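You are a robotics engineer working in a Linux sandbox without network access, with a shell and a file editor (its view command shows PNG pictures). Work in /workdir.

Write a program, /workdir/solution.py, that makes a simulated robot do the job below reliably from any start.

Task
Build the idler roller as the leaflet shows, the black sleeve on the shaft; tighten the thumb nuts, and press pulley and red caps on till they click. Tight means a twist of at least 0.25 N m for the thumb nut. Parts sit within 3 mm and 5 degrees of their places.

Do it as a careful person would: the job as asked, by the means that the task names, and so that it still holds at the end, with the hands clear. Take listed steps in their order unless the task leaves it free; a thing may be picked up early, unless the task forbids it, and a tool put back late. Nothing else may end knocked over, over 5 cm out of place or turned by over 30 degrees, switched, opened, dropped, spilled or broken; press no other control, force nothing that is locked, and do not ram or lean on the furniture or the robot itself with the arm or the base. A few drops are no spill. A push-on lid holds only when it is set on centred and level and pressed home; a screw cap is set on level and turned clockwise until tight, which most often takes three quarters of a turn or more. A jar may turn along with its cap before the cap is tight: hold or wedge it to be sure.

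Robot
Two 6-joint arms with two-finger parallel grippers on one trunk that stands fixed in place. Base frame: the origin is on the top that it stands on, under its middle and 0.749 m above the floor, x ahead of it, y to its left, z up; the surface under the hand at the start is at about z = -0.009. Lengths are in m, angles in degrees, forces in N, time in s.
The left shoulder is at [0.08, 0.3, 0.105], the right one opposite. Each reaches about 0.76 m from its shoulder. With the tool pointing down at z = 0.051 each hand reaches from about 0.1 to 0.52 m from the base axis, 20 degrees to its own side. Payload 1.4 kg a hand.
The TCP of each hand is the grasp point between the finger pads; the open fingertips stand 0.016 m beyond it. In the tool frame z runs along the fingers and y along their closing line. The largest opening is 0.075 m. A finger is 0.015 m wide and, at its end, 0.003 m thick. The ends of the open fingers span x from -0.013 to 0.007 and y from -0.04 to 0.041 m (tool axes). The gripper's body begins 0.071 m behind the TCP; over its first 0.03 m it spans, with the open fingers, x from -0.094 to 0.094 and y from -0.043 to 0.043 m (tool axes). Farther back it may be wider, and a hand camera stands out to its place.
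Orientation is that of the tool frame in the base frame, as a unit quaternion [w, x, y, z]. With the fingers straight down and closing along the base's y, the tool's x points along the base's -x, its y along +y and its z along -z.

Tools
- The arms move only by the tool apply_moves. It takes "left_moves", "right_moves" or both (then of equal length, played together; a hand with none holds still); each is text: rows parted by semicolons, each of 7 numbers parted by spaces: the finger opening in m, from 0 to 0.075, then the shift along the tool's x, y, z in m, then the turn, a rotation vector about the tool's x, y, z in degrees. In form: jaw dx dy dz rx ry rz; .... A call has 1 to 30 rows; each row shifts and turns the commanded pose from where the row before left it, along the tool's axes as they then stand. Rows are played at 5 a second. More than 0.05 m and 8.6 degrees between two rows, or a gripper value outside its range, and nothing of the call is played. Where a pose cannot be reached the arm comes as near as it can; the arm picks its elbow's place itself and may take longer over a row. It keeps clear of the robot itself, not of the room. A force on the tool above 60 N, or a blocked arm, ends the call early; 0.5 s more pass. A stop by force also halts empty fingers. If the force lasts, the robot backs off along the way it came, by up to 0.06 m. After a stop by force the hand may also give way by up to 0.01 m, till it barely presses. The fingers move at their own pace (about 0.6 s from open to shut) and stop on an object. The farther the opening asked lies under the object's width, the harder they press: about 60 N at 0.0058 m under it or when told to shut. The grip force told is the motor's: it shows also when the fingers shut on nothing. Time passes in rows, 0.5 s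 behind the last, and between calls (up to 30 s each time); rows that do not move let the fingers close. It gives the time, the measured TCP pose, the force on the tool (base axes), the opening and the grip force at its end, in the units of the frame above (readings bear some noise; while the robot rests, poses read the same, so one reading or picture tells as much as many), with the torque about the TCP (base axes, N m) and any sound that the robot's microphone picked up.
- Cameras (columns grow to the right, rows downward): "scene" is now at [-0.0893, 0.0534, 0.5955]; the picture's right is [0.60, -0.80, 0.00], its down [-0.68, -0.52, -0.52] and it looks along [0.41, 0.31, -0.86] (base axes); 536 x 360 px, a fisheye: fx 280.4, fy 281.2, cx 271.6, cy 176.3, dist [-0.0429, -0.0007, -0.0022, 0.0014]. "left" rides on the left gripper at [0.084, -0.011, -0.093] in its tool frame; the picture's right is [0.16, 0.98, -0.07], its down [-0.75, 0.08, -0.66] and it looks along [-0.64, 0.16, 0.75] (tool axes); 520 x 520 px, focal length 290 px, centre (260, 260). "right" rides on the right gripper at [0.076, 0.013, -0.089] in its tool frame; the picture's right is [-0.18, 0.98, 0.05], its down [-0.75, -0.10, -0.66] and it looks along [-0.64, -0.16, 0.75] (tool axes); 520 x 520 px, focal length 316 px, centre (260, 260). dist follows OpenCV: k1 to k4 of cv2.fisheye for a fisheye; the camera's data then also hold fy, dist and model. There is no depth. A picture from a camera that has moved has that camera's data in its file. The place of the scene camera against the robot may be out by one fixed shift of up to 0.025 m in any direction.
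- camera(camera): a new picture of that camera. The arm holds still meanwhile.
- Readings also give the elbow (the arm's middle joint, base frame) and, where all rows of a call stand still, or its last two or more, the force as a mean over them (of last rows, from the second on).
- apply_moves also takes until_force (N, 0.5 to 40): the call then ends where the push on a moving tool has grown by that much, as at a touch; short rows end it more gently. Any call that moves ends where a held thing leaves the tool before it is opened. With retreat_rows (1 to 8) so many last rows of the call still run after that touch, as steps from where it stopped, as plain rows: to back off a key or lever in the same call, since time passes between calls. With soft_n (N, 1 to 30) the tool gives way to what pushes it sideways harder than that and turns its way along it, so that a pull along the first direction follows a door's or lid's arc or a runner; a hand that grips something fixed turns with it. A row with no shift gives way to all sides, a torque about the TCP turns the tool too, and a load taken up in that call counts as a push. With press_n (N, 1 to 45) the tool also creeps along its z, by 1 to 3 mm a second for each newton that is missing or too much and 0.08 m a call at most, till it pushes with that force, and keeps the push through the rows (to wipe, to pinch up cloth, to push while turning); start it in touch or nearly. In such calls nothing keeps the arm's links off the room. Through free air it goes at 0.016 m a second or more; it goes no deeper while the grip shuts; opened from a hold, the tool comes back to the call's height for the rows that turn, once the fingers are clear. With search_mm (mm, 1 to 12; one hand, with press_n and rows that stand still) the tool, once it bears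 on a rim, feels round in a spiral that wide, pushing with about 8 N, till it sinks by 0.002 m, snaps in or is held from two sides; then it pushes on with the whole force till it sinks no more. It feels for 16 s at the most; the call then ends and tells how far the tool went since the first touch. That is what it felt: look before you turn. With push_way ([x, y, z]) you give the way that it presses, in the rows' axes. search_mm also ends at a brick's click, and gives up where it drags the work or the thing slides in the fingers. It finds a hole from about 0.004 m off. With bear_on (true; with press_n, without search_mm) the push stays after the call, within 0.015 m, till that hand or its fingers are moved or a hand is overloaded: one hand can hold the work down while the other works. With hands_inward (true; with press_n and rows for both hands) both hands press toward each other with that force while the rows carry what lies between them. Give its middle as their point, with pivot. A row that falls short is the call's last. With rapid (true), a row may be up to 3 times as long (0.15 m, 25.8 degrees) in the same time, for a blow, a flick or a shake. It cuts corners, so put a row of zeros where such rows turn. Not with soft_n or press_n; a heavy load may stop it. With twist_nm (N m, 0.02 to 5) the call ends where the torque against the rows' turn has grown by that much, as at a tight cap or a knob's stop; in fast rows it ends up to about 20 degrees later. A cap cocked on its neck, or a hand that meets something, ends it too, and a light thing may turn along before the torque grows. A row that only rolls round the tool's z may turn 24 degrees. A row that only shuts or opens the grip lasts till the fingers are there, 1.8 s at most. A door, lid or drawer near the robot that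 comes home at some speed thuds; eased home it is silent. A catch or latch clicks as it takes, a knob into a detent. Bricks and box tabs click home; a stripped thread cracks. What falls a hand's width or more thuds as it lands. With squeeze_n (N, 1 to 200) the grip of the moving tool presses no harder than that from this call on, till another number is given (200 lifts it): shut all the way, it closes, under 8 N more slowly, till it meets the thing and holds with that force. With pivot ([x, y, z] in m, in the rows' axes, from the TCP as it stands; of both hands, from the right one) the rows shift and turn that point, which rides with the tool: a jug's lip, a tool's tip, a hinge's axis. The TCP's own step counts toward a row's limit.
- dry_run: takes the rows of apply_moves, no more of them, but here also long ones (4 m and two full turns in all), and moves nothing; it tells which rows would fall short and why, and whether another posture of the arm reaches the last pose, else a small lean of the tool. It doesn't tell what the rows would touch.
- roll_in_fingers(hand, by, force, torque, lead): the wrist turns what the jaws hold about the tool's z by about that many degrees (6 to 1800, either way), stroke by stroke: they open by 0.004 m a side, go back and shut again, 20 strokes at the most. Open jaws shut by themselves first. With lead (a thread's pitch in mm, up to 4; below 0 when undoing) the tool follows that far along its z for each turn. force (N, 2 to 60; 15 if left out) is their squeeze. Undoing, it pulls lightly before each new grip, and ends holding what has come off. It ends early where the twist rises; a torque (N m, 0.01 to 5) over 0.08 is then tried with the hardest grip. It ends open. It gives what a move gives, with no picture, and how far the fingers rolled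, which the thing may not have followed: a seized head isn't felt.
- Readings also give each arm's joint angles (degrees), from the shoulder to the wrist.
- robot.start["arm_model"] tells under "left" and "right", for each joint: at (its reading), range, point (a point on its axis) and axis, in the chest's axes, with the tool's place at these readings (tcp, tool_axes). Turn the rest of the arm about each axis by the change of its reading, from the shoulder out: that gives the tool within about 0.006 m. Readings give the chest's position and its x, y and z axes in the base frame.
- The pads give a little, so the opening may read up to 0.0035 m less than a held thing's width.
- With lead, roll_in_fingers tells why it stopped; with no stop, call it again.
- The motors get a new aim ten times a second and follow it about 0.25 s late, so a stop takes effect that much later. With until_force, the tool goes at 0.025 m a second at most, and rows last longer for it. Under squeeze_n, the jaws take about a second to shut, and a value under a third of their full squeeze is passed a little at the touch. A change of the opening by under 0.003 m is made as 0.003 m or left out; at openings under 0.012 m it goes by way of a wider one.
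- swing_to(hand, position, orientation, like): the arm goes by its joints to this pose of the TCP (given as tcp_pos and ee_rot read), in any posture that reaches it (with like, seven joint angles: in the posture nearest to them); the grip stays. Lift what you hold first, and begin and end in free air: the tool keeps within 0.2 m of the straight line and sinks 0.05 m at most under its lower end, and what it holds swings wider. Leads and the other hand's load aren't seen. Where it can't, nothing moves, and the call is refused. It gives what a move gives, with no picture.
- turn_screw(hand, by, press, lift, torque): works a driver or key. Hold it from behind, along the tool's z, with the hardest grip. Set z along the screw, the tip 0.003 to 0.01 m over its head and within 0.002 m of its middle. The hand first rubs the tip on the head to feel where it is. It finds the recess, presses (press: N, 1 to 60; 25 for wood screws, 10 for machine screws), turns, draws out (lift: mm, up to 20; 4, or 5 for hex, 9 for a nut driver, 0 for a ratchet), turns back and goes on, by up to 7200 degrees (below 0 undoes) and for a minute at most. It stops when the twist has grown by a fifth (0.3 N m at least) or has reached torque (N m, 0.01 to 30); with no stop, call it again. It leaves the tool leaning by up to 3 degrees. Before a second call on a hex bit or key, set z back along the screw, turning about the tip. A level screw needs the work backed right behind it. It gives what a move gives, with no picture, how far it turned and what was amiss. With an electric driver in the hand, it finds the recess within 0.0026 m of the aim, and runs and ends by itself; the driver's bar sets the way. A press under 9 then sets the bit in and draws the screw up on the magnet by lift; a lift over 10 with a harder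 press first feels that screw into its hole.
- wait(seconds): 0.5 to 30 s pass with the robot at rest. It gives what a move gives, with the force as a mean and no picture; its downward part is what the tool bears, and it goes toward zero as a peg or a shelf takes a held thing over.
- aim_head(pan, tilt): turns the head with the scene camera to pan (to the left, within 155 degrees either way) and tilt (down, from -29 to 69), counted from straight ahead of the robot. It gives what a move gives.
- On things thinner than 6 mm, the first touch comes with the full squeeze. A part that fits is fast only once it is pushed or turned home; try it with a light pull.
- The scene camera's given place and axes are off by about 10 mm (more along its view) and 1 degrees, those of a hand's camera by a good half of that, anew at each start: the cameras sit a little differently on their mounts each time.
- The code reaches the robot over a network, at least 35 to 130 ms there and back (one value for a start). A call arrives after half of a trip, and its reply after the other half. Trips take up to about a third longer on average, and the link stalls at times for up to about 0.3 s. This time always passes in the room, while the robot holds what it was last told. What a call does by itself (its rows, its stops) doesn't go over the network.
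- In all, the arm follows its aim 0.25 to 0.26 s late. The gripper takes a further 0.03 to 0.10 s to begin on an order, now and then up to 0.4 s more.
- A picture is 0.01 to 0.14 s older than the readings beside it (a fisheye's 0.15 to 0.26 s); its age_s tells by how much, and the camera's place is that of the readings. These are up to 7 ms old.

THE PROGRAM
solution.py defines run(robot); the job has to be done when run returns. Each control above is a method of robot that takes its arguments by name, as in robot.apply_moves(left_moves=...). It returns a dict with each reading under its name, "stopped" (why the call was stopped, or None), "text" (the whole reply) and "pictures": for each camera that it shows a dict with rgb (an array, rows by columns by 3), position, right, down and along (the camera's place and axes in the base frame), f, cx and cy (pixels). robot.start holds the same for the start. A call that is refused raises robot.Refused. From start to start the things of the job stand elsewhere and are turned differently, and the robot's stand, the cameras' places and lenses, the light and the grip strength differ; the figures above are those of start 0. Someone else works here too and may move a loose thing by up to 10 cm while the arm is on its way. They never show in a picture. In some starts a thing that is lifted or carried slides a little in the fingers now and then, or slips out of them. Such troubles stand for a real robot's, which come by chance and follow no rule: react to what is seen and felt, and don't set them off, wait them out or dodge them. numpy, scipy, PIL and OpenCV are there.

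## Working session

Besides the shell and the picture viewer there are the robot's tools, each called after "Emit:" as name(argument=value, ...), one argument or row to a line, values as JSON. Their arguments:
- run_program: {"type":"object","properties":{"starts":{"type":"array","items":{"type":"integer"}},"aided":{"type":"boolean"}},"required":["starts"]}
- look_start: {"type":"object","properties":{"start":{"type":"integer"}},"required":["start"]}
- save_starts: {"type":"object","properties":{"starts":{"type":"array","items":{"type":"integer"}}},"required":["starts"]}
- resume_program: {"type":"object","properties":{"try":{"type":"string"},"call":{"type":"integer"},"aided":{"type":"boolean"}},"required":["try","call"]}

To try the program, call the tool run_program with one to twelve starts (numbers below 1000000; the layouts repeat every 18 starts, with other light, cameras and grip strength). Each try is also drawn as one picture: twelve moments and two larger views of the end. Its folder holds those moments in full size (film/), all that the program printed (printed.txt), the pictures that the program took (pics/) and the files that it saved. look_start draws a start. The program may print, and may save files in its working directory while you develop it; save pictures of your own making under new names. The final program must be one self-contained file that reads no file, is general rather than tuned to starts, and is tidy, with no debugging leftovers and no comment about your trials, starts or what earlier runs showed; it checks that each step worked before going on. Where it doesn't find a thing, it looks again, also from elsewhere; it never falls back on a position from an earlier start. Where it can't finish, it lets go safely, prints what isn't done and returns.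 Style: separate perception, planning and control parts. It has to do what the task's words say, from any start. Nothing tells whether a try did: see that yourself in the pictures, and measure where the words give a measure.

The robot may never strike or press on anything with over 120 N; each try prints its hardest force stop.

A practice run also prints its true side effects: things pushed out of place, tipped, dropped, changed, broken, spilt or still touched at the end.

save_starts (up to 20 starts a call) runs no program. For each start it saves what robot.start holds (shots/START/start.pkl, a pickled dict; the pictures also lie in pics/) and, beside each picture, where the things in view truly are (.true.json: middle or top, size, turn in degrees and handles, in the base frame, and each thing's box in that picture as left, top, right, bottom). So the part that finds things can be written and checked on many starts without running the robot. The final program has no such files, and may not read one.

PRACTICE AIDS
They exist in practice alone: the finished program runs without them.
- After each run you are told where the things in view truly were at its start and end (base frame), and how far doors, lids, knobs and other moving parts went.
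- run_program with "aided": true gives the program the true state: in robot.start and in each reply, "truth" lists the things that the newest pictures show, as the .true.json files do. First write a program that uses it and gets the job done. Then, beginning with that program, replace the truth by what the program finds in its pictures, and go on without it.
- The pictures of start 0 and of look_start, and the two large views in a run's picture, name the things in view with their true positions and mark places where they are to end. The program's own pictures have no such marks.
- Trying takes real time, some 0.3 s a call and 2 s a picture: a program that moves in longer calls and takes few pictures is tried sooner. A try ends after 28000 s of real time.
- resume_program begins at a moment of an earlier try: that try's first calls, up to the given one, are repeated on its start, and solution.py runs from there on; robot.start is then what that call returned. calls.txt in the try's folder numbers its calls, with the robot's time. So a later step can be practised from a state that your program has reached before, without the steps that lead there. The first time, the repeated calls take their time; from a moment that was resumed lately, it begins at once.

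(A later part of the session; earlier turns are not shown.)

View /workdir/v/a.png

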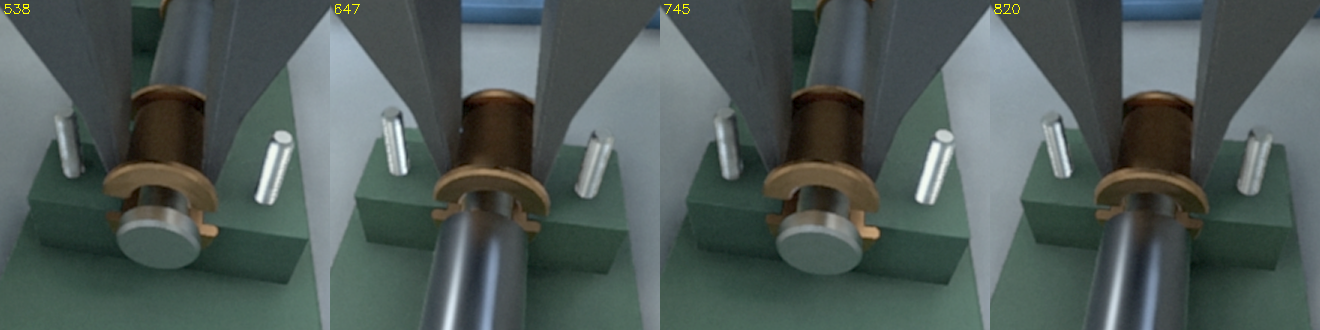

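```bash
cd /workdir && ls && wc -l src/*.py && cat src/j_*.py
```

```text
build.py
dev
mont.py
pics
runs
sheet.py
shots
solution.py
src
src_v1
src_v2
src_v3
src_v4
src_v5
start0
v
   174 src/a_geometry.py
   205 src/b_solids.py
   180 src/c_parts.py
   520 src/d_vision.py
   308 src/e_belief.py
   346 src/f_planning.py
   267 src/g_control.py
   306 src/h_scene.py
   292 src/i_handling.py
   423 src/j_job.py
  3021 total
# ======================================================================================
# The job: the steps of the leaflet
# ======================================================================================

ENDS = {"right": 1, "left": -1}
HOLLOW_UP, HOLLOW_DOWN = np.array([-Y, -Z, X]).T, np.array([Y, Z, X]).T
SHAFT_BACK, SHAFT_FORWARD, MOUTH_X = -20.0, 5.5, 77.0   # along the bed
SHELLS_END = PEDESTAL_X + SHELL_HALF
SHAFT_LIFT = 10.0                                       # degrees, for the sleeve to pass over the shell
NUT_TRAVEL, PITCH, NUT_OPENING = 8.5, 0.95, 38.0
TIGHT, FIRM = 0.33, 0.44                                # N m as felt, the wrist's friction included
RED_CAP_Z = 54.3
LIKE_THEIR_SEATS = (SHELL, SHAFT, CAP)                  # whose empty seats show many of their edges
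ATTEMPTS = 10


class Job(Hands):
    """Builds the roller step by step. A step that fails is begun again from how things are then."""

    def __init__(self, robot):
        super().__init__(robot)
        self.retrying, self.vain_presses = False, 0

    def steps(self):
        yield "finding the bed and the parts", self.prepare
        for name, end in ENDS.items():
            yield f"the {name} lower shell", functools.partial(self.lay_lower_shell, end)
        yield "the shaft", self.lay_shaft
        yield "the sleeve", self.slide_on_sleeve
        yield "the pulley", self.fit_pulley
        for name, end in ENDS.items():
            yield f"the {name} upper shell", functools.partial(self.lay_upper_shell, end)
        for name, end in ENDS.items():
            yield f"the {name} bearing cap", functools.partial(self.set_on_cap, end)
        for (name, end), (row, across) in itertools.product(ENDS.items(), (("far", 1), ("near", -1))):
            yield f"the {row} {name} thumb nut", functools.partial(self.screw_on_nut, end, across)
        for name, end in ENDS.items():
            yield f"the {name} red cap", functools.partial(self.fit_red_cap, end)

    def persist(self, name, step):
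        """Whether a step gets done in a few attempts."""
        for attempt in range(ATTEMPTS):
            self.retrying = attempt > 0
            try:
                if self.retrying:
                    self.free_hands()
                if self.retrying and step != self.prepare:
                    self.check_bed()
                step()
                self.planner.conclude(worked=True)
                return True
            except (Trouble, ValueError, LookupError) as trouble:
                print(f"Trouble with {name}: {trouble}.")
                self.planner.conclude(worked=False)
        return False

    def stand_clear(self):
        self.free_hands()
        for arm in self.arms.values():
            self.park(arm)

    def place(self, x, y, z, matrix=np.eye(3)):
        return pose(np.array([x, y, z]) * self.belief.scale, matrix)

    def on_axis(self, x, lift=0.0):
        """A place on the shaft's axis, with its right end lifted by some degrees."""
        place = self.place(x, 0, AXIS_Z - 0.3) @ ALONG_X
        return turned(place, Y * -lift, self.place(-SHELLS_END, 0, AXIS_Z)[:3, 3])

    def along(self, place):
        return place[0, 3] / self.belief.scale

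    def sitting(self, kind, place):
        """The built-in thing of a kind at about this place, if there is one."""
        return next((thing for thing in self.belief.all(kind) if thing.place is not None
                     and gap(thing.place, place)[0] < 25), None)

    def leave(self, arm, thing, place):
        self.release(arm)
        self.lift(arm, 35)
        self.confirm(arm, thing, place)

    def found_at(self, kind, place):
        """The part that a failed attempt has left at this place after all, if there is one."""
        lost = Thing(kind, self.bed.pose @ place)
        thing = next((thing for thing in self.belief.all(kind) if norm(thing.middle - lost.middle) < 10), lost)
        if self.retrying and (thing is not lost or self.missing([kind])):
            with contextlib.suppress(Trouble):
                self.confirm(None, thing, place, DOUBTFUL if kind in LIKE_THEIR_SEATS else LIKELY)
                return thing
        return None

    def lay_lower_shell(self, end):
        seat = self.place(end * PEDESTAL_X, 0, AXIS_Z, HOLLOW_UP)
        if self.found_at(SHELL, seat):
            return
        arm, shell, (*_, seat) = self.fetch(SHELL, way_in(seat, Z * 30))
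        self.hover(arm, shell, shifted(seat, Z * 7), 5, (1.3, 1.5, 0.6, 2, 2, 2))
        if not self.lower(arm, arm.held[shell].pose, seat, 2.5, self.to_and_fro()):
            raise Trouble("the shell does not go into its seat")
        self.leave(arm, shell, seat)

    def to_and_fro(self):
        return [self.bed.pose[:3, 0] * offset for offset in (1, -1, 1.5, -1.5, 2, -2, 2.5, -2.5, 3, -3)]

    def lay_shaft(self):
        seat = self.on_axis(SHAFT_BACK)
        if self.found_at(SHAFT, seat):
            return
        for shaft in self.belief.loose([SHAFT]):
            self.inspect(shaft)
        arm, shaft, (*_, seat) = self.fetch(SHAFT, way_in(seat, Z * 45))
        self.hover(arm, shaft, shifted(seat, Z * 4), 8, (1, 1, 1.5, 1, 1, 10))
        arm.glide(self.bed.pose @ shifted(seat, Z * 2) @ inv(arm.held[shaft].pose), 5)
        if not self.lower(arm, arm.held[shaft].pose, seat, 3, []):
            raise Trouble("the shaft does not go down into the shells")
        self.leave(arm, shaft, seat)

    def camera_outward(self, tools):
        """Rates hand poses by whether the camera looks over the held part at the bed."""
        return np.where(tools[:, :3, 0] @ self.bed.pose[:3, 0] > 0, 0, np.inf)

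    def behind_head(self, shaft, force, others=()):
        """Puts the left fingertips behind the shaft's head; returns their pose in the tool frame."""
        return self.touch(self.arms["left"], shaft, Z * -SHAFT_HALF * self.belief.scale, self.bed.pose[:3, 0], force,
                          opening=0, doubt=(0.1, 0.1, 7), short=8, others=others, final=self.on_axis(SHAFT_FORWARD))

    def advance_shaft(self, shaft, tips):
        """Pushes the shaft forward with the left fingertips."""
        left = self.arms["left"]
        start, goal = self.along(self.place_of(left, tips)), SHAFT_FORWARD - SHAFT_HALF
        for x in np.linspace(start, goal, 2 + int(abs(goal - start) / 7))[1:]:
            left.settle(self.bed.pose @ self.place(x, 0, AXIS_Z), (1, 2, 2, 4, 4, 4), tips, tries=3)
        self.belief.mount(shaft, self.on_axis(SHAFT_FORWARD))

    def thread(self, kind, half, later, wish):
        """Holds a part's bore before the end of the shaft, and pushes the shaft into it from behind.

        Returns the part, its pose in the right tool, the later places and the left fingertips' pose in their tool.
        """
        left, right, shaft = self.arms["left"], self.arms["right"], self.belief.all(SHAFT)[0]
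        outside = self.on_axis(SHAFT_FORWARD + SHAFT_HALF + half + 5)
        places = [shifted(self.on_axis(MOUTH_X + half), Z * 45),
                  shifted(outside, Z * 35), outside, self.on_axis(MOUTH_X + half)]
        _, thing, (_, over, outside, ready, *later) = self.fetch(kind, places + later, ("right",), wish)
        mouth = pose(Z * -half * self.belief.scale * np.sign(ready[0, 2]))
        self.belief.mount(shaft, self.on_axis(self.along(shaft.place)))
        for place in (over, shifted(outside, Z * 3)):
            self.see(right, self.bed, thing)
            right.glide(self.bed.pose @ place @ inv(right.held[thing].pose))
        room = X * (SHAFT_FORWARD - SHAFT_BACK)     # which the left hand gives before the right one comes near
        others = [self.belief.joints("right", self.bed.pose @ shifted(place, room) @ inv(right.held[thing].pose))
                  for place in later]
        tips = self.behind_head(shaft, LIGHT_PUSH, others)
        jutting = max(0, self.along(shaft.place) + SHAFT_HALF + 5 - MOUTH_X)
        right.glide(self.bed.pose @ shifted(ready, X * (jutting + 2)) @ inv(right.held[thing].pose), 5)
        self.align(right, thing, shifted(ready, X * jutting), (0.6, 0.6, 1.5, 2, 2, 8), mouth)
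        self.advance_shaft(shaft, tips)
        carried, way = right.held[thing].pose, self.bed.pose[:3, 0]
        for short in np.arange(0, jutting - 2, 6)[::-1]:
            if not right.settle(self.bed.pose @ shifted(ready, X * short) @ mouth,
                                (1, 1, 2.5, 3, 3, 10), carried @ mouth, tries=3):
                break

        def entered():
            shaft_end = self.along(self.place_of(left, tips)) + 2 * SHAFT_HALF
            return shaft_end - self.along(self.place_of(right, carried @ mouth)) > 6

        pushes = [Push(right, carried @ mouth, -way), Push(left, tips, way)]
        if not self.link.wriggle(pushes, 4, spiral(way), entered):
            self.link.relax(left, right)
            right.glide(shifted(right.tool, way * 15), 4)
            raise Trouble(f"the {kind.name} does not go onto the shaft")
        self.link.relax(left, right)
        right.held = {}
        self.belief.mount(thing, self.place_of(right, carried))
        return thing, carried, later, tips

    def slide_on_sleeve(self):
        """Threads the sleeve on, lifts the shaft's end by it and slides it over the right shell to the middle."""
        left, right = self.arms["left"], self.arms["right"]
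        start = MOUTH_X + SLEEVE_HALF - 2
        later = [self.on_axis(start, SHAFT_LIFT), self.on_axis(PEDESTAL_X, SHAFT_LIFT),
                 self.on_axis(0, SHAFT_LIFT), self.on_axis(0)]

        def wish(tools):
            return self.camera_outward(tools) + 40 * (tools[:, :3, 2] @ self.bed.pose[:3, 0] + 0.35)**2

        self.forget(*{*self.belief.all(SLEEVE)} - {*self.belief.loose()})   # a failed attempt may have left it anywhere
        if self.found_at(SLEEVE, later[-1]):
            return
        sleeve, carried, (*_, seat), _ = self.thread(SLEEVE, SLEEVE_HALF, later, wish)
        spin = inv(self.on_axis(0)) @ seat

        def go(x, lift):
            tool = self.bed.pose @ self.on_axis(x, lift) @ spin @ inv(carried)
            right.nudge(self.belief.joints("right", tool) - right.joints, free=lift == SHAFT_LIFT)

        right.set_jaws(0, squeeze_n=8)
        go(start, 0)
        right.load = SLEEVE.weight + SHAFT.weight / 2
        for lift in np.linspace(0, SHAFT_LIFT, 5)[1:]:
            go(start, lift)
        for x in np.linspace(start, 22, 11)[1:]:
            go(x, SHAFT_LIFT)
        left.glide(shifted(left.tool, self.bed.pose[:3, 0] * (SHAFT_BACK + 3 - SHAFT_FORWARD)))
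        for x, lift in ((14, SHAFT_LIFT), (6, SHAFT_LIFT), (-1, SHAFT_LIFT), (-1, 6), (-1, 3.5)):
            go(x, lift)
        right.load = 0
        self.lower(right, carried, seat, 3, self.to_and_fro())
        self.belief.mount(self.belief.all(SHAFT)[0], self.on_axis(SHAFT_BACK))
        left.glide(shifted(left.tool, Z * 10 - self.bed.pose[:3, 0] * 15))
        self.leave(right, sleeve, seat)

    def fit_pulley(self):
        """Sets the pulley on and presses it home. If that is twice in vain, it is the wrong way round."""
        seat = self.on_axis(MOUTH_X + PULLEY_HALF)
        backward = any(thing.pose[:3, 2] @ self.bed.pose[:3, 0] < 0 for thing in self.belief.all(PULLEY))
        pulley = (not backward and self.found_at(PULLEY, seat)) or self.set_on_pulley(seat)
        self.vain_presses += self.press_pulley(pulley) > 0.85 * HARDEST_PUSH
        if self.vain_presses == 2 and not self.link.clicked:
            self.vain_presses = 0
            self.belief.tie(pulley, PULLEY.reversed(pulley.place), spread(1, 2))
        self.expect_click(pulley)
        self.belief.mount(pulley, self.on_axis(SHAFT_HALF))

    def set_on_pulley(self, seat):
        left, right = self.arms["left"], self.arms["right"]
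        self.link.clicked = False
        pulley, carried, (seat,), tips = self.thread(PULLEY, PULLEY_HALF, [seat], self.camera_outward)
        way, short = self.bed.pose[:3, 0], self.place_of(right, carried)[0, 3] - seat[0, 3]
        self.link.ramp({right: Push(right, carried, -way).aim(6, shift=-way * short),
                        left: Push(left, tips, way).aim(6)}, rows=8)
        self.link.relax(left, right)
        self.leave(right, pulley, seat)
        return pulley

    def press_pulley(self, pulley):
        """Presses pulley and shaft together between the fingertips of the two hands; returns the force."""
        left, right, shaft, way = self.arms["left"], self.arms["right"], self.belief.all(SHAFT)[0], self.bed.pose[:3, 0]
        self.belief.mount(pulley, self.on_axis(self.along(pulley.place)))
        left_tips = self.behind_head(shaft, HARDEST_PUSH)
        self.advance_shaft(shaft, left_tips)
        right_tips = self.touch(right, pulley, (0, 2, PULLEY_HALF * self.belief.scale), -way, HARDEST_PUSH,
                                opening=20, doubt=(0.1, 0.1, 4))
        pushes = Push(right, right_tips, -way), Push(left, left_tips, way)
        force = 0 if self.link.clicked else self.link.press(25, *pushes)
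        right.glide(shifted(right.tool, way * 15 + Z * 10))
        left.glide(shifted(left.tool, -way * 15 + Z * 10))
        for arm in (left, right):
            self.lift(arm, 40)
        return force

    def expect_click(self, thing):
        if not self.link.clicked:
            raise Trouble(f"the {thing.kind.name} did not click")
        self.link.clicked = False

    def lay_upper_shell(self, end):
        def crosswise(tools):
            return np.where(abs(tools[:, :3, 1] @ self.bed.pose[:3, 0]) < 0.5, 0, np.inf)

        seat = self.place(end * PEDESTAL_X, 0, AXIS_Z, HOLLOW_DOWN)
        if self.found_at(SHELL, seat):
            return
        arm, shell, (*_, seat) = self.fetch(SHELL, way_in(seat, Z * 35), wish=crosswise)
        for offset in (0.8, 2.2, -0.4, -1.6):
            self.hover(arm, shell, shifted(seat, X * offset + Z * 5), 5, (1, 1.5, 0.5, 1.5, 2, 2))
            if self.lower(arm, arm.held[shell].pose, shifted(seat, Z), 1.5, []):
                break
            arm.sink(-7)
        else:
            raise Trouble("the shell does not go down on the shaft")
        arm.settle(self.bed.pose @ shifted(seat, Z * 1.5), (2, 2, 0.7, 3, 3, 4), arm.held[shell].pose, tries=3)
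        self.leave(arm, shell, seat)

    def set_on_cap(self, end):
        def by_an_ear(tools):
            return np.where(abs((inv(self.bed.pose) @ tools @ pose(FINGERTIPS))[:, 1, 3]) > STUD_Y / 2, 0, np.inf)

        seat = self.place(end * PEDESTAL_X, 0, AXIS_Z)
        studs = (STUD_TOP - AXIS_Z) * self.belief.scale
        if self.found_at(CAP, seat):
            return
        arm, cap, (*_, seat) = self.fetch(CAP, way_in(seat, Z * 45), wish=by_an_ear)
        self.hover(arm, cap, shifted(seat, Z * (studs - 1)), 5, (0.5, 0.5, 2.5, 2, 2, 0.8))
        carried = arm.held[cap].pose
        if not self.lower(arm, carried, shifted(seat, Z * (studs - 6)), 3, spiral(Z)):
            raise Trouble("the cap does not go onto the studs")
        arm.glide(self.bed.pose @ shifted(seat, Z * 5) @ inv(carried), 4)
        if not self.lower(arm, carried, seat, 2, self.to_and_fro()):
            raise Trouble("the cap does not go down on the shell")
        self.leave(arm, cap, seat)

    def best_stroke(self, seat, nut):
        """The arm, the grasp and the row of turns that suit a nut at this seat: a long stroke, and upright."""
        frames, options = way_in(self.bed.pose @ seat, Z * 15), []
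        for tilt, arm in itertools.product((0, 10, -10, 20, -20, 30, -30, 40, -40),
                                           self.nearest_arms(frames[0][:3, 3])):
            grasp = NUT.grasps[TILTS.index(tilt)]
            turns = self.planner.stroke(arm.side, frames, grasp, NUT_OPENING, [nut])
            options.append((min(len(turns), 26) * (1 - abs(tilt) / 100 - 0.2 * bool(tilt)), arm, grasp, turns))
        return max(options, key=lambda option: option[0])[1:]

    def screw_on_nut(self, end, across):
        """Sets a nut on its stud and turns it down till it is tight."""
        def as_for_turning(tools):
            unlike = np.linalg.norm((tools[:, None] - self.bed.pose @ seat @ turns @ grasp)[..., :3, :3], axis=(2, 3))
            return np.where(unlike.min(1) < 0.22, 0, np.inf)

        seat = self.place(end * PEDESTAL_X, across * STUD_Y, AXIS_Z + EAR)
        start = shifted(seat, Z * NUT_TRAVEL * self.belief.scale)
        nut, carried = self.found_at(NUT, (seat + start) / 2), None
        arm, grasp, turns = self.best_stroke(seat, nut)
        if len(turns) < 4:
            raise Trouble("no hand can turn a nut there")
        if nut:
            self.travel(arm, self.bed.pose @ shifted(start, Z * 25) @ turns[len(turns) // 2] @ grasp, NUT_OPENING)
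            self.measure(arm, nut, (0.2, 0.2, 3), 0.3)
            arm.glide(self.bed.pose @ start @ turns[len(turns) // 2] @ grasp)
        else:
            _, nut, (*_, start) = self.fetch(NUT, way_in(start, Z * 25), (arm.side,), as_for_turning)
            self.hover(arm, nut, shifted(start, Z * 4), 4, (0.5, 0.5, 2, 1.5, 1.5, 30))
            if not self.lower(arm, arm.held[nut].pose, start, 1.5, spiral(Z)):
                raise Trouble("the nut does not go onto its stud")
            carried = arm.held.pop(nut).pose
            self.belief.mount(nut, start)
        tight = self.turn_down(arm, nut, seat, grasp, turns, carried)
        arm.set_jaws(NUT_OPENING)
        self.lift(arm, 30)
        if not tight:
            raise Trouble("the nut does not get tight")
        for yaw in (40, -40, 0):
            if gap(nut.place, seat)[0] < 2:
                return self.belief.mount(nut, seat)
            picture, arm = self.picture_of(nut.middle, 190, yaw, pitch=30)
            if picture:
                self.measure(arm, nut, (0.2, 0.2, 3), 0.3, picture)
        raise Trouble("the nut does not run down to the cap")

    def turn_down(self, arm, nut, seat, grasp, turns, carried):
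        """Whether a nut on its stud gets tight, stroke by stroke: two grips in a row have to feel it so."""
        def height():
            return nut.place[2, 3] - seat[2, 3]

        def spun(some_turns, rise, hold):
            frame = self.bed.pose @ shifted(seat, Z * (height() + rise))
            return [self.belief.joints(arm.side, frame @ each @ hold) for each in some_turns]

        def reached():
            return int(np.argmin([gap(arm.tool, self.bed.pose @ seat @ each @ grasp)[1] for each in turns]))

        stiff, lead = 0, PITCH * TURN_STEP / 360
        for travel in np.arange(0, NUT_TRAVEL + 4, lead * (len(turns) - 1)):
            if carried is not None:
                twist = self.twist(arm, spun(turns[reached():], -2, inv(carried)), self.retrying or travel > 2.5, stiff)
                stiff = 0 if twist < TIGHT / 2 else stiff + (twist > TIGHT)
                self.link.relax(arm)
                arm.set_jaws(NUT_OPENING)
            if stiff >= 2:
                return True
            if stiff:
                arm.renew_aim()
            self.belief.mount(nut, shifted(seat, Z * max(0, height() - lead * reached())) @ turns[0])
            way_back = spun(turns[reached()::-1], 9, grasp)
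            arm.follow(way_back)
            if gap(arm.tool, self.belief.tool(arm.side, way_back[-1]))[0] > 10:
                raise Trouble(f"something is in the {arm.side} hand's way")
            if not (self.measure(arm, nut, (0.2, 0.2, 1), 0.3)
                    or self.measure(arm, nut, (0.4, 0.4, 3), 1, leniency=EXPECTED)):
                raise Trouble("the nut is not seen on its stud")
            arm.settle(nut.pose @ grasp, (1.2, 1.5, 1.5, 2, 2, 10))
            carried = self.grip(arm, nut, grasp, NUT.widths[0])
        return False

    def twist(self, arm, path, may_seat, stiff):
        """Turns the hand along a path, or till the nut is firm or the pads slip on it; returns the greatest twist felt.

        Where the nut may seat, the hand bears down so that the bed stays put, and turns a little at a time.
        """
        aims, twists, done = np.array(arm.aims_along(path)) + arm.lead_for(-Z * LIGHT_PUSH * may_seat), np.zeros(1), 0
        while done < len(path) and twists[-1] < FIRM and sum(twists > TIGHT) < 3 and sum(twists > TIGHT / 2) < 7:
            rows = 1 if stiff or twists[-1] > TIGHT / 2 else 3 if may_seat else 15
            arm.play(aims[done:done + rows], path[done:done + rows], rest=int(rows == 1))
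            twists, done = np.r_[twists, arm.moment[2]], done + rows
        return twists.max()

    def fit_red_cap(self, end):
        seat = self.place(end * PEDESTAL_X, 0, RED_CAP_Z)
        red_cap = self.found_at(RED_CAP, shifted(seat, Z)) or self.set_on_red_cap(seat)
        if not self.link.clicked:
            self.press_red_cap(red_cap)
        self.expect_click(red_cap)

    def set_on_red_cap(self, seat):
        cap = self.sitting(CAP, seat)
        arm, red_cap, (*_, seat) = self.fetch(RED_CAP, way_in(seat, Z * 30))
        self.link.clicked = False
        self.measure(arm, cap, (0.5, 0.5, 0.1), (0.1, 0.1, 1))
        seat = shifted(seat, (cap.place[:3, 3] - seat[:3, 3]) * [1, 1, 0])
        self.hover(arm, red_cap, shifted(seat, Z * 5.5), 4, (0.5, 0.5, 2, 2, 2, 30))
        if not self.lower(arm, arm.held[red_cap].pose, seat, 2.5, spiral(Z)):
            raise Trouble("the red cap does not go onto its nipple")
        if not self.link.clicked:
            self.link.press(15, Push(arm, arm.held[red_cap].pose, -Z))
        self.leave(arm, red_cap, shifted(seat, Z))
        return red_cap

    def press_red_cap(self, red_cap):
        arm = self.nearest_arms(red_cap.middle)[0]
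        self.park(self.arms[OPPOSITE[arm.side]])
        tips = self.touch(arm, red_cap, Z * RED_HEIGHT * self.belief.scale, -Z, HARDEST_PUSH, opening=6, doubt=0.5)
        self.link.press(20, Push(arm, tips, -Z))
        self.lift(arm, 30)


def run(robot):
    job = Job(robot)
    to_do = list(job.steps())
    while to_do and job.persist(*to_do[0]):
        to_do.pop(0)
    job.persist("standing clear", job.stand_clear)
    print("Not done: " + ", ".join(name for name, _ in to_do) + "." if to_do else "The idler roller is built.")
```

```bash
cd /workdir && cat src/h_*.py
```

```text
# ======================================================================================
# The job: getting to know the bench
# ======================================================================================

BLUE_TRAY, GREY_TRAY = (SHELL, SHAFT, SLEEVE, PULLEY), (CAP, NUT, RED_CAP)
CRADLES = {SHAFT: 4.0, SLEEVE: 7.2}     # how far above its tray's floor a part lies
SPOTS = np.array([(x, y, 0) for x in range(40, 760, 25) for y in range(-800, 801, 25)], float)


class Bench:
    """The two arms with their cameras, and what they have found."""

    def __init__(self, robot):
        self.robot, self.belief = robot, Belief()
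        self.link, self.eyes = Link(robot, self.belief), Eyes(robot, self.belief)
        self.arms, self.bed = self.link.arms, self.belief.bed
        self.planner = Planner(self.belief, self.arms)
        self.leaflet, self.trays = None, []
        self.last_poses = {}    # kind -> where a part of it was known to be before it got lost
        self.unseen = {}        # kind -> for each of the SPOTS, the chance that a part there was overlooked since

    def nearest_arms(self, point):
        return sorted(self.arms.values(), key=lambda arm: norm(arm_base(arm.side) - point))

    def park(self, arm):
        goal = self.planner.parkings[arm.side]
        if abs(goal - arm.joints).max() > 5:
            arm.renew_aim()
            arm.follow(self.planner.route(arm, goal), rest=0)

    def travel(self, arm, tool, opening=None, alone=True):
        if alone:
            self.park(self.arms[OPPOSITE[arm.side]])
        arm.renew_aim()
        arm.bias = np.zeros(6)
        arm.opening = arm.opening if opening is None else opening
        arm.follow(self.planner.route(arm, self.belief.joints(arm.side, tool)))
        if np.any(abs(arm.aim - arm.joints) > arm.trail(arm.joints, 0) + 1):
            arm.renew_aim()

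    def picture_of(self, point, distance, yaw, pitch=15, arms=None):
        """A picture of a point, and the arm that took it: the best placed one, if any can."""
        for arm in arms or self.nearest_arms(point):
            tool = self.planner.view(arm.side, self.eyes.mounts[arm.side], point, distance, yaw, pitch)
            if tool is not None:
                with contextlib.suppress(NoWay):
                    self.travel(arm, tool, WIDE_OPEN)
                    return self.eyes.picture(arm), arm
        return None, None

    def prepare(self):
        self.belief.things, self.trays = [], []
        for arm in self.arms.values():
            self.calibrate_camera(arm)
            arm.follow(joint_path([arm.joints, np.r_[arm.joints[0], PARKED[1:]]]), rest=0)
        self.find_bed()
        for arm in self.nearest_arms(self.bed.middle):
            self.calibrate_arm(arm)
        for kinds, way in ((GREY_TRAY, 1), (BLUE_TRAY, -1)):
            self.last_poses.update(dict.fromkeys(kinds, self.bed.pose @ pose(X * 300 * way) @ ALONG_X))
            self.survey(kinds)
            self.measure_tray(kinds)
            self.survey(kinds)

    def calibrate_camera(self, arm):
        arm.renew_aim()
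        shots = []
        for opening in (WIDE_OPEN, 15, 45):
            arm.set_jaws(opening)
            shots.append((self.eyes.finger_picture(arm), round(arm.width, 1)))
        self.eyes.mounts[arm.side], self.eyes.whites[arm.side] = fit_mount(arm.side, shots)

    def find_bed(self):
        """Finds the bed, and the leaflet that stands behind it, with the head camera."""
        def beds_in(picture):
            return detect(picture, BED, self.belief.table, BED.rests, lambda point: norm(point[:2]) < 620,
                          height_doubt=0.3, leniency=0.67)

        for pan in (0, 35, -35, 15, -15):
            self.robot.aim_head(pan=pan, tilt=55)
            beds = beds_in(head_picture(self.eyes.shot("scene")))
            if beds:
                break
        else:
            raise Trouble("the bed is not to be seen")
        frame = beds[0].pose
        frame = pose((*frame[:2, 3], self.belief.table), rot(Z * (bearing(frame[:, 0]) % 180 - 180)))
        self.belief.put(self.bed, frame, spread((25, 25, 40), 3))
        self.belief.lay(self.bed, frame, 0.05, spread(0, 0.02))
        self.robot.aim_head(pan=float(bearing(apply(frame, Y * 250))), tilt=45)
        self.leaflet = inv(frame) @ find_leaflet(head_picture(self.eyes.shot("scene")), frame)
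        self.furnish()

    def furnish(self):
        """Tells the planner of the leaflet, the wall behind it and the trays, which were measured from the bed."""
        half, depth, height = LEAFLET_SIZE
        card = Shape([Prism([(-depth - 5, 0), (depth, 0), (0, height + 10)], -half - 5, half + 5, ALONG_X, spacing=50)])
        wall = Shape([Box(-1500, 1500, depth, depth + 200, -100, 1000)])
        origin = shifted(self.bed.pose, Z * -self.belief.table)
        self.planner.furnish([(shape, origin @ place)
                              for shape, place in [(card, self.leaflet), (wall, self.leaflet), *self.trays]])

    def spot_bed(self, picture, arm, leniency):
        """Whether the bed is found in a picture, though it may be well off where it was believed to be."""
        fits = detect(picture, BED, self.belief.table, BED.rests, lambda point: norm(point - self.bed.middle) < 160,
                      height_doubt=20, leniency=FAINT)
        frames = [BED.nearest(refit_bed(picture, fit.pose).pose, self.bed.pose) for fit in fits[:1]]
        return any(self.eyes.follow(picture, arm, self.bed, frame, leniency=leniency) for frame in frames)

    def calibrate_arm(self, arm):
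        """Looks at the bed from several sides, which shows how the arm's readings are off."""
        seen = False
        for distance, yaw, pitch in ((300, 0, 30), (250, 50, 15), (200, 0, 5), (250, -50, 15), (230, 0, 40)):
            picture, _ = self.picture_of(self.bed.middle, distance, yaw, pitch, [arm])
            if picture and seen:
                self.eyes.follow(picture, arm, self.bed, leniency=DOUBTFUL)
            elif picture:
                seen = self.spot_bed(picture, arm, DOUBTFUL)
        if not seen:
            raise Trouble(f"the {arm.side} camera does not find the bed")
        self.furnish()

    def check_bed(self):
        """Makes sure of where the bed stands."""
        for yaw in (0, 40, -40, 80, -80):
            picture, arm = self.picture_of(self.bed.middle, 290, yaw)
            if picture and self.eyes.follow(picture, arm, self.bed):
                return
            self.belief.shake(self.bed, 30, 8)
            if picture and self.spot_bed(picture, arm, LIKELY):
                return
        raise Trouble("the bed is not to be seen")

    def survey(self, kinds):
        """Looks over a tray till all parts of these kinds are found."""
        lookouts = self.lookouts(kinds, np.ones(len(SPOTS)), tidy=True)
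        while self.missing(kinds) and (lookout := next(lookouts, None)):
            self.take_stock(*lookout, self.missing(kinds))

    def missing(self, kinds):
        return [kind for kind in kinds if len(self.belief.all(kind)) < kind.count]

    def lookouts(self, kinds, unseen, tidy=False):
        """Pictures, each with its arm, of where parts of these kinds most likely are. Tidy parts lie together."""
        spots = SPOTS + Z * self.belief.table
        near = cdist(spots, spots) < 85
        for shape, frame in self.planner.fixed_solids()[:2]:
            unseen[shape.distance(apply(inv(frame), spots + Z * 5)) < 10] = 0
        for attempt in range(14):
            around = [self.last_poses[kinds[0]][:3, 3]] + [thing.middle for thing in self.belief.loose(kinds) if tidy]
            chance = unseen * (1 + (norm((spots - np.mean(around, 0))[:, :2]) / 220)**2)**-4
            index = np.argmax(near @ chance)
            unseen[near[index]] *= 0.6
            picture, arm = self.picture_of(spots[index], 230, (0, 30, -30)[attempt % 3])
            if picture:
                unseen[picture.frames(spots, 40) & picture.shows(spots + Z * 12, [self.bed.solid])
                       & (norm(spots - picture.eye) < 280)] *= 0.3
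                yield picture, arm

    def search(self, kind):
        """Looks for the parts of a kind that got lost; they may lie anyhow, on the bed too."""
        lookouts = self.lookouts([kind], self.unseen.setdefault(kind, np.ones(len(SPOTS))))
        inspected = []
        while self.missing([kind]) and (lookout := next(lookouts, None)):
            self.check_stock(*lookout)
            for thing in self.strays(lookout[0], kind)[:3]:
                if self.missing([kind]) and not any(overlap(kind, thing.pose, kind, frame) for frame in inspected):
                    inspected.append(thing.pose)
                    self.inspect(thing)

    def strays(self, picture, kind, where=lambda point: True):
        """What looks like parts of a kind, lying anyhow, and is none of the known things; the likeliest first."""
        def within_sight(point):
            return where(point) and norm(point - picture.eye) < 340 and norm(ARM_FEET[:, :2] - point[:2]).min() > 60

        def on_bed(point):
            return within_sight(point) and BED.shape.distance(apply(inv(self.bed.pose), [point]))[0] < 35

        levels = ((TRAY_FLOOR, within_sight), (AXIS_Z + 4, on_bed))
        blockers = self.planner.fixed_solids()[:1]
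        blockers += [thing.solid for thing in self.belief.things if picture.frames(thing.middle, -100)]
        fits = [fit for level, there in levels for fit in detect(
            picture, kind, self.belief.table + level, kind.rests, there, blockers, leniency=FAINT)]
        return [Thing(kind, fit.pose, support=fit.support) for fit in sorted(fits, key=lambda fit: -fit.support)
                if not any(overlap(kind, fit.pose, other.kind, other.pose, 4 if other.kind is kind else -1)
                           for other in self.belief.things)]

    def inspect(self, thing):
        """Looks closely at a find from several sides, and notes it if it is really there."""
        kind, views, guesses = thing.kind, [], [thing.pose]
        for yaw in (0, 50, -50):
            picture, _ = self.picture_of(thing.middle, 165 + kind.shape.radius / 2, yaw)
            if picture:
                views.append((picture, self.eyes.in_front_of(picture, thing)))
                strays = self.strays(picture, kind, lambda point: norm(point - thing.middle) < 35)
                guesses += [stray.pose for stray in strays[:2]]
                fit = reconcile(views, kind, guesses)
                thing.pose, thing.support = fit.pose, fit.support
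                if not supported(kind, fit, FAINT) and fit.shown > 0.5:
                    return
        distinct = sum(stands_out(picture, kind, fit) for picture, _ in views) > 1
        if distinct and supported(kind, fit, DOUBTFUL if kind is SLEEVE else FAINT):
            self.belief.put(thing, self.facing(kind, thing.pose, self.last_poses[kind][:3, 2]), spread(4, 5))
            shift, tilt = gap(thing.pose, self.resting(thing)[0])
            if shift < 8 and tilt < 9:
                self.lay(thing)

    @staticmethod
    def facing(kind, frame, outward):
        """The pulley's faces look alike, but only the one that faced right in the tray can go outward."""
        return kind.reversed(frame) if kind is PULLEY and frame[:3, 2] @ outward < 0 else frame

    def measure_tray(self, kinds):
        def parts():
            if not self.belief.loose(kinds):
                raise Trouble("no parts are to be seen")
            return np.array([thing.middle for thing in self.belief.loose(kinds)])

        pictures = []
        for yaw in (35, -35):
            picture, arm = self.picture_of(parts().mean(0), 300, yaw)
            if picture:
                self.take_stock(picture, arm, kinds)
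                pictures.append(picture)
        frame, size = find_tray(pictures, parts(), self.belief.table)
        self.trays.append((tray_shape(*size), inv(self.bed.pose) @ frame))
        self.furnish()

    def take_stock(self, picture, arm, kinds):
        """Adds the parts of these kinds that the picture shows lying in their tray, the usual way up."""
        self.check_stock(picture, arm)
        floors = {kind: self.belief.table + TRAY_FLOOR + CRADLES.get(kind, 0) for kind in kinds}
        finds = [(fit, kind) for kind in kinds for fit in detect(
            picture, kind, floors[kind], kind.rests[:kind.usual],
            lambda point: norm(point - picture.eye) < 380, self.planner.fixed_solids()[:1])]
        for fit, kind in sorted(finds, key=lambda find: -find[0].support):
            if kind in CRADLES and picture.colour("blue")[surroundings(picture, kind.shape, fit.pose)].mean() < 0.6:
                continue
            rivals = [other for other in self.belief.things if overlap(kind, fit.pose, other.kind, other.pose, 8)]
            if not rivals and not self.missing([kind]):
                rivals = [min(self.belief.all(kind), key=lambda other: other.support)]
            if all(rival is not self.bed and rival.support < fit.support - 0.12 for rival in rivals):
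                self.forget(*rivals)
                frame = self.facing(kind, fit.pose, self.bed.pose[:3, 0])
                if self.missing([kind]):
                    self.note(picture, arm, Thing(kind, frame, support=fit.support), frame, floors[kind])

    def check_stock(self, picture, arm):
        """Corrects the loose things in the picture, and forgets those that are gone."""
        for thing in self.belief.loose((BED, *PARTS)):
            in_view = picture.frames(thing.middle) and norm(thing.middle - picture.eye) < 380
            if in_view and not self.review(picture, arm, thing) and thing is not self.bed:
                _, unhidden = picture.contour(*thing.solid, self.eyes.in_front_of(picture, thing))
                if unhidden > 0.9:
                    self.forget(thing)

    def review(self, picture, arm, thing):
        """Whether a loose thing is seen, though it may lie otherwise than was believed."""
        fit = self.eyes.follow(picture, arm, thing)
        frame = None if thing is self.bed else self.eyes.better_pose(picture, thing, fit)
        if frame is not None:
            self.note(picture, arm, thing, frame)
        return bool(fit) or frame is not None

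    def note(self, picture, arm, thing, frame, floor=None):
        self.belief.put(thing, frame)
        self.lay(thing, floor)
        self.eyes.follow(picture, arm, thing, frame)

    def lay(self, thing, floor=None):
        """Tells the belief that the thing lies in one of its rests."""
        self.belief.lay(thing, *self.resting(thing, floor))

    def resting(self, thing, floor=None):
        """The nearest pose in which the thing can lie at this height, or else on whatever is under it.

        With it come the doubts of its height and tilt.
        """
        kind, axis = thing.kind, thing.pose[:3, 2]
        height_doubt, tilt_doubt = 0.6, spread(0, 0.3)
        if floor is None:
            under = np.r_[thing.middle[:2], self.belief.table + 3]
            on_bed, *in_trays = [shape.distance(apply(inv(frame), [under]))[0] < 0
                                 for shape, frame in [self.bed.solid, *self.planner.fixed_solids()]]
            cradle = any(in_trays) * CRADLES.get(kind, 0) / 2
            floor = self.belief.table + (PLATE * self.belief.scale if on_bed else any(in_trays) * TRAY_FLOOR + cradle)
            height_doubt += cradle
        if kind is not CAP and abs(axis[2]) < 0.7:
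            slant = NUT_SLANT if kind is NUT and axis[2] > 0.19 else 90
            resting = turned(thing.pose, swing(axis, rot(unit(np.cross(Z, axis)) * slant) @ Z))
            tilt_doubt = spread(0, (0.3, 0.3, 0.3 if kind is SHELL and thing.pose[2, 1] > 0.9 else 60), resting)
            if kind is SHELL and thing.pose[2, 1] > 0.9:
                resting = turned(resting, swing(resting[:3, 1], Z))
        else:
            up = thing.pose[:3, np.argmax(abs(thing.pose[2, :3]))]
            resting = turned(thing.pose, swing(up, Z * np.sign(up[2])))
        return shifted(resting, Z * (floor - apply(resting, kind.shape.points)[:, 2].min())), height_doubt, tilt_doubt

    def forget(self, *things):
        for thing in things:
            self.belief.things.remove(thing)
            if thing.support:
                self.last_poses[thing.kind] = thing.pose
                self.unseen.pop(thing.kind, None)
```

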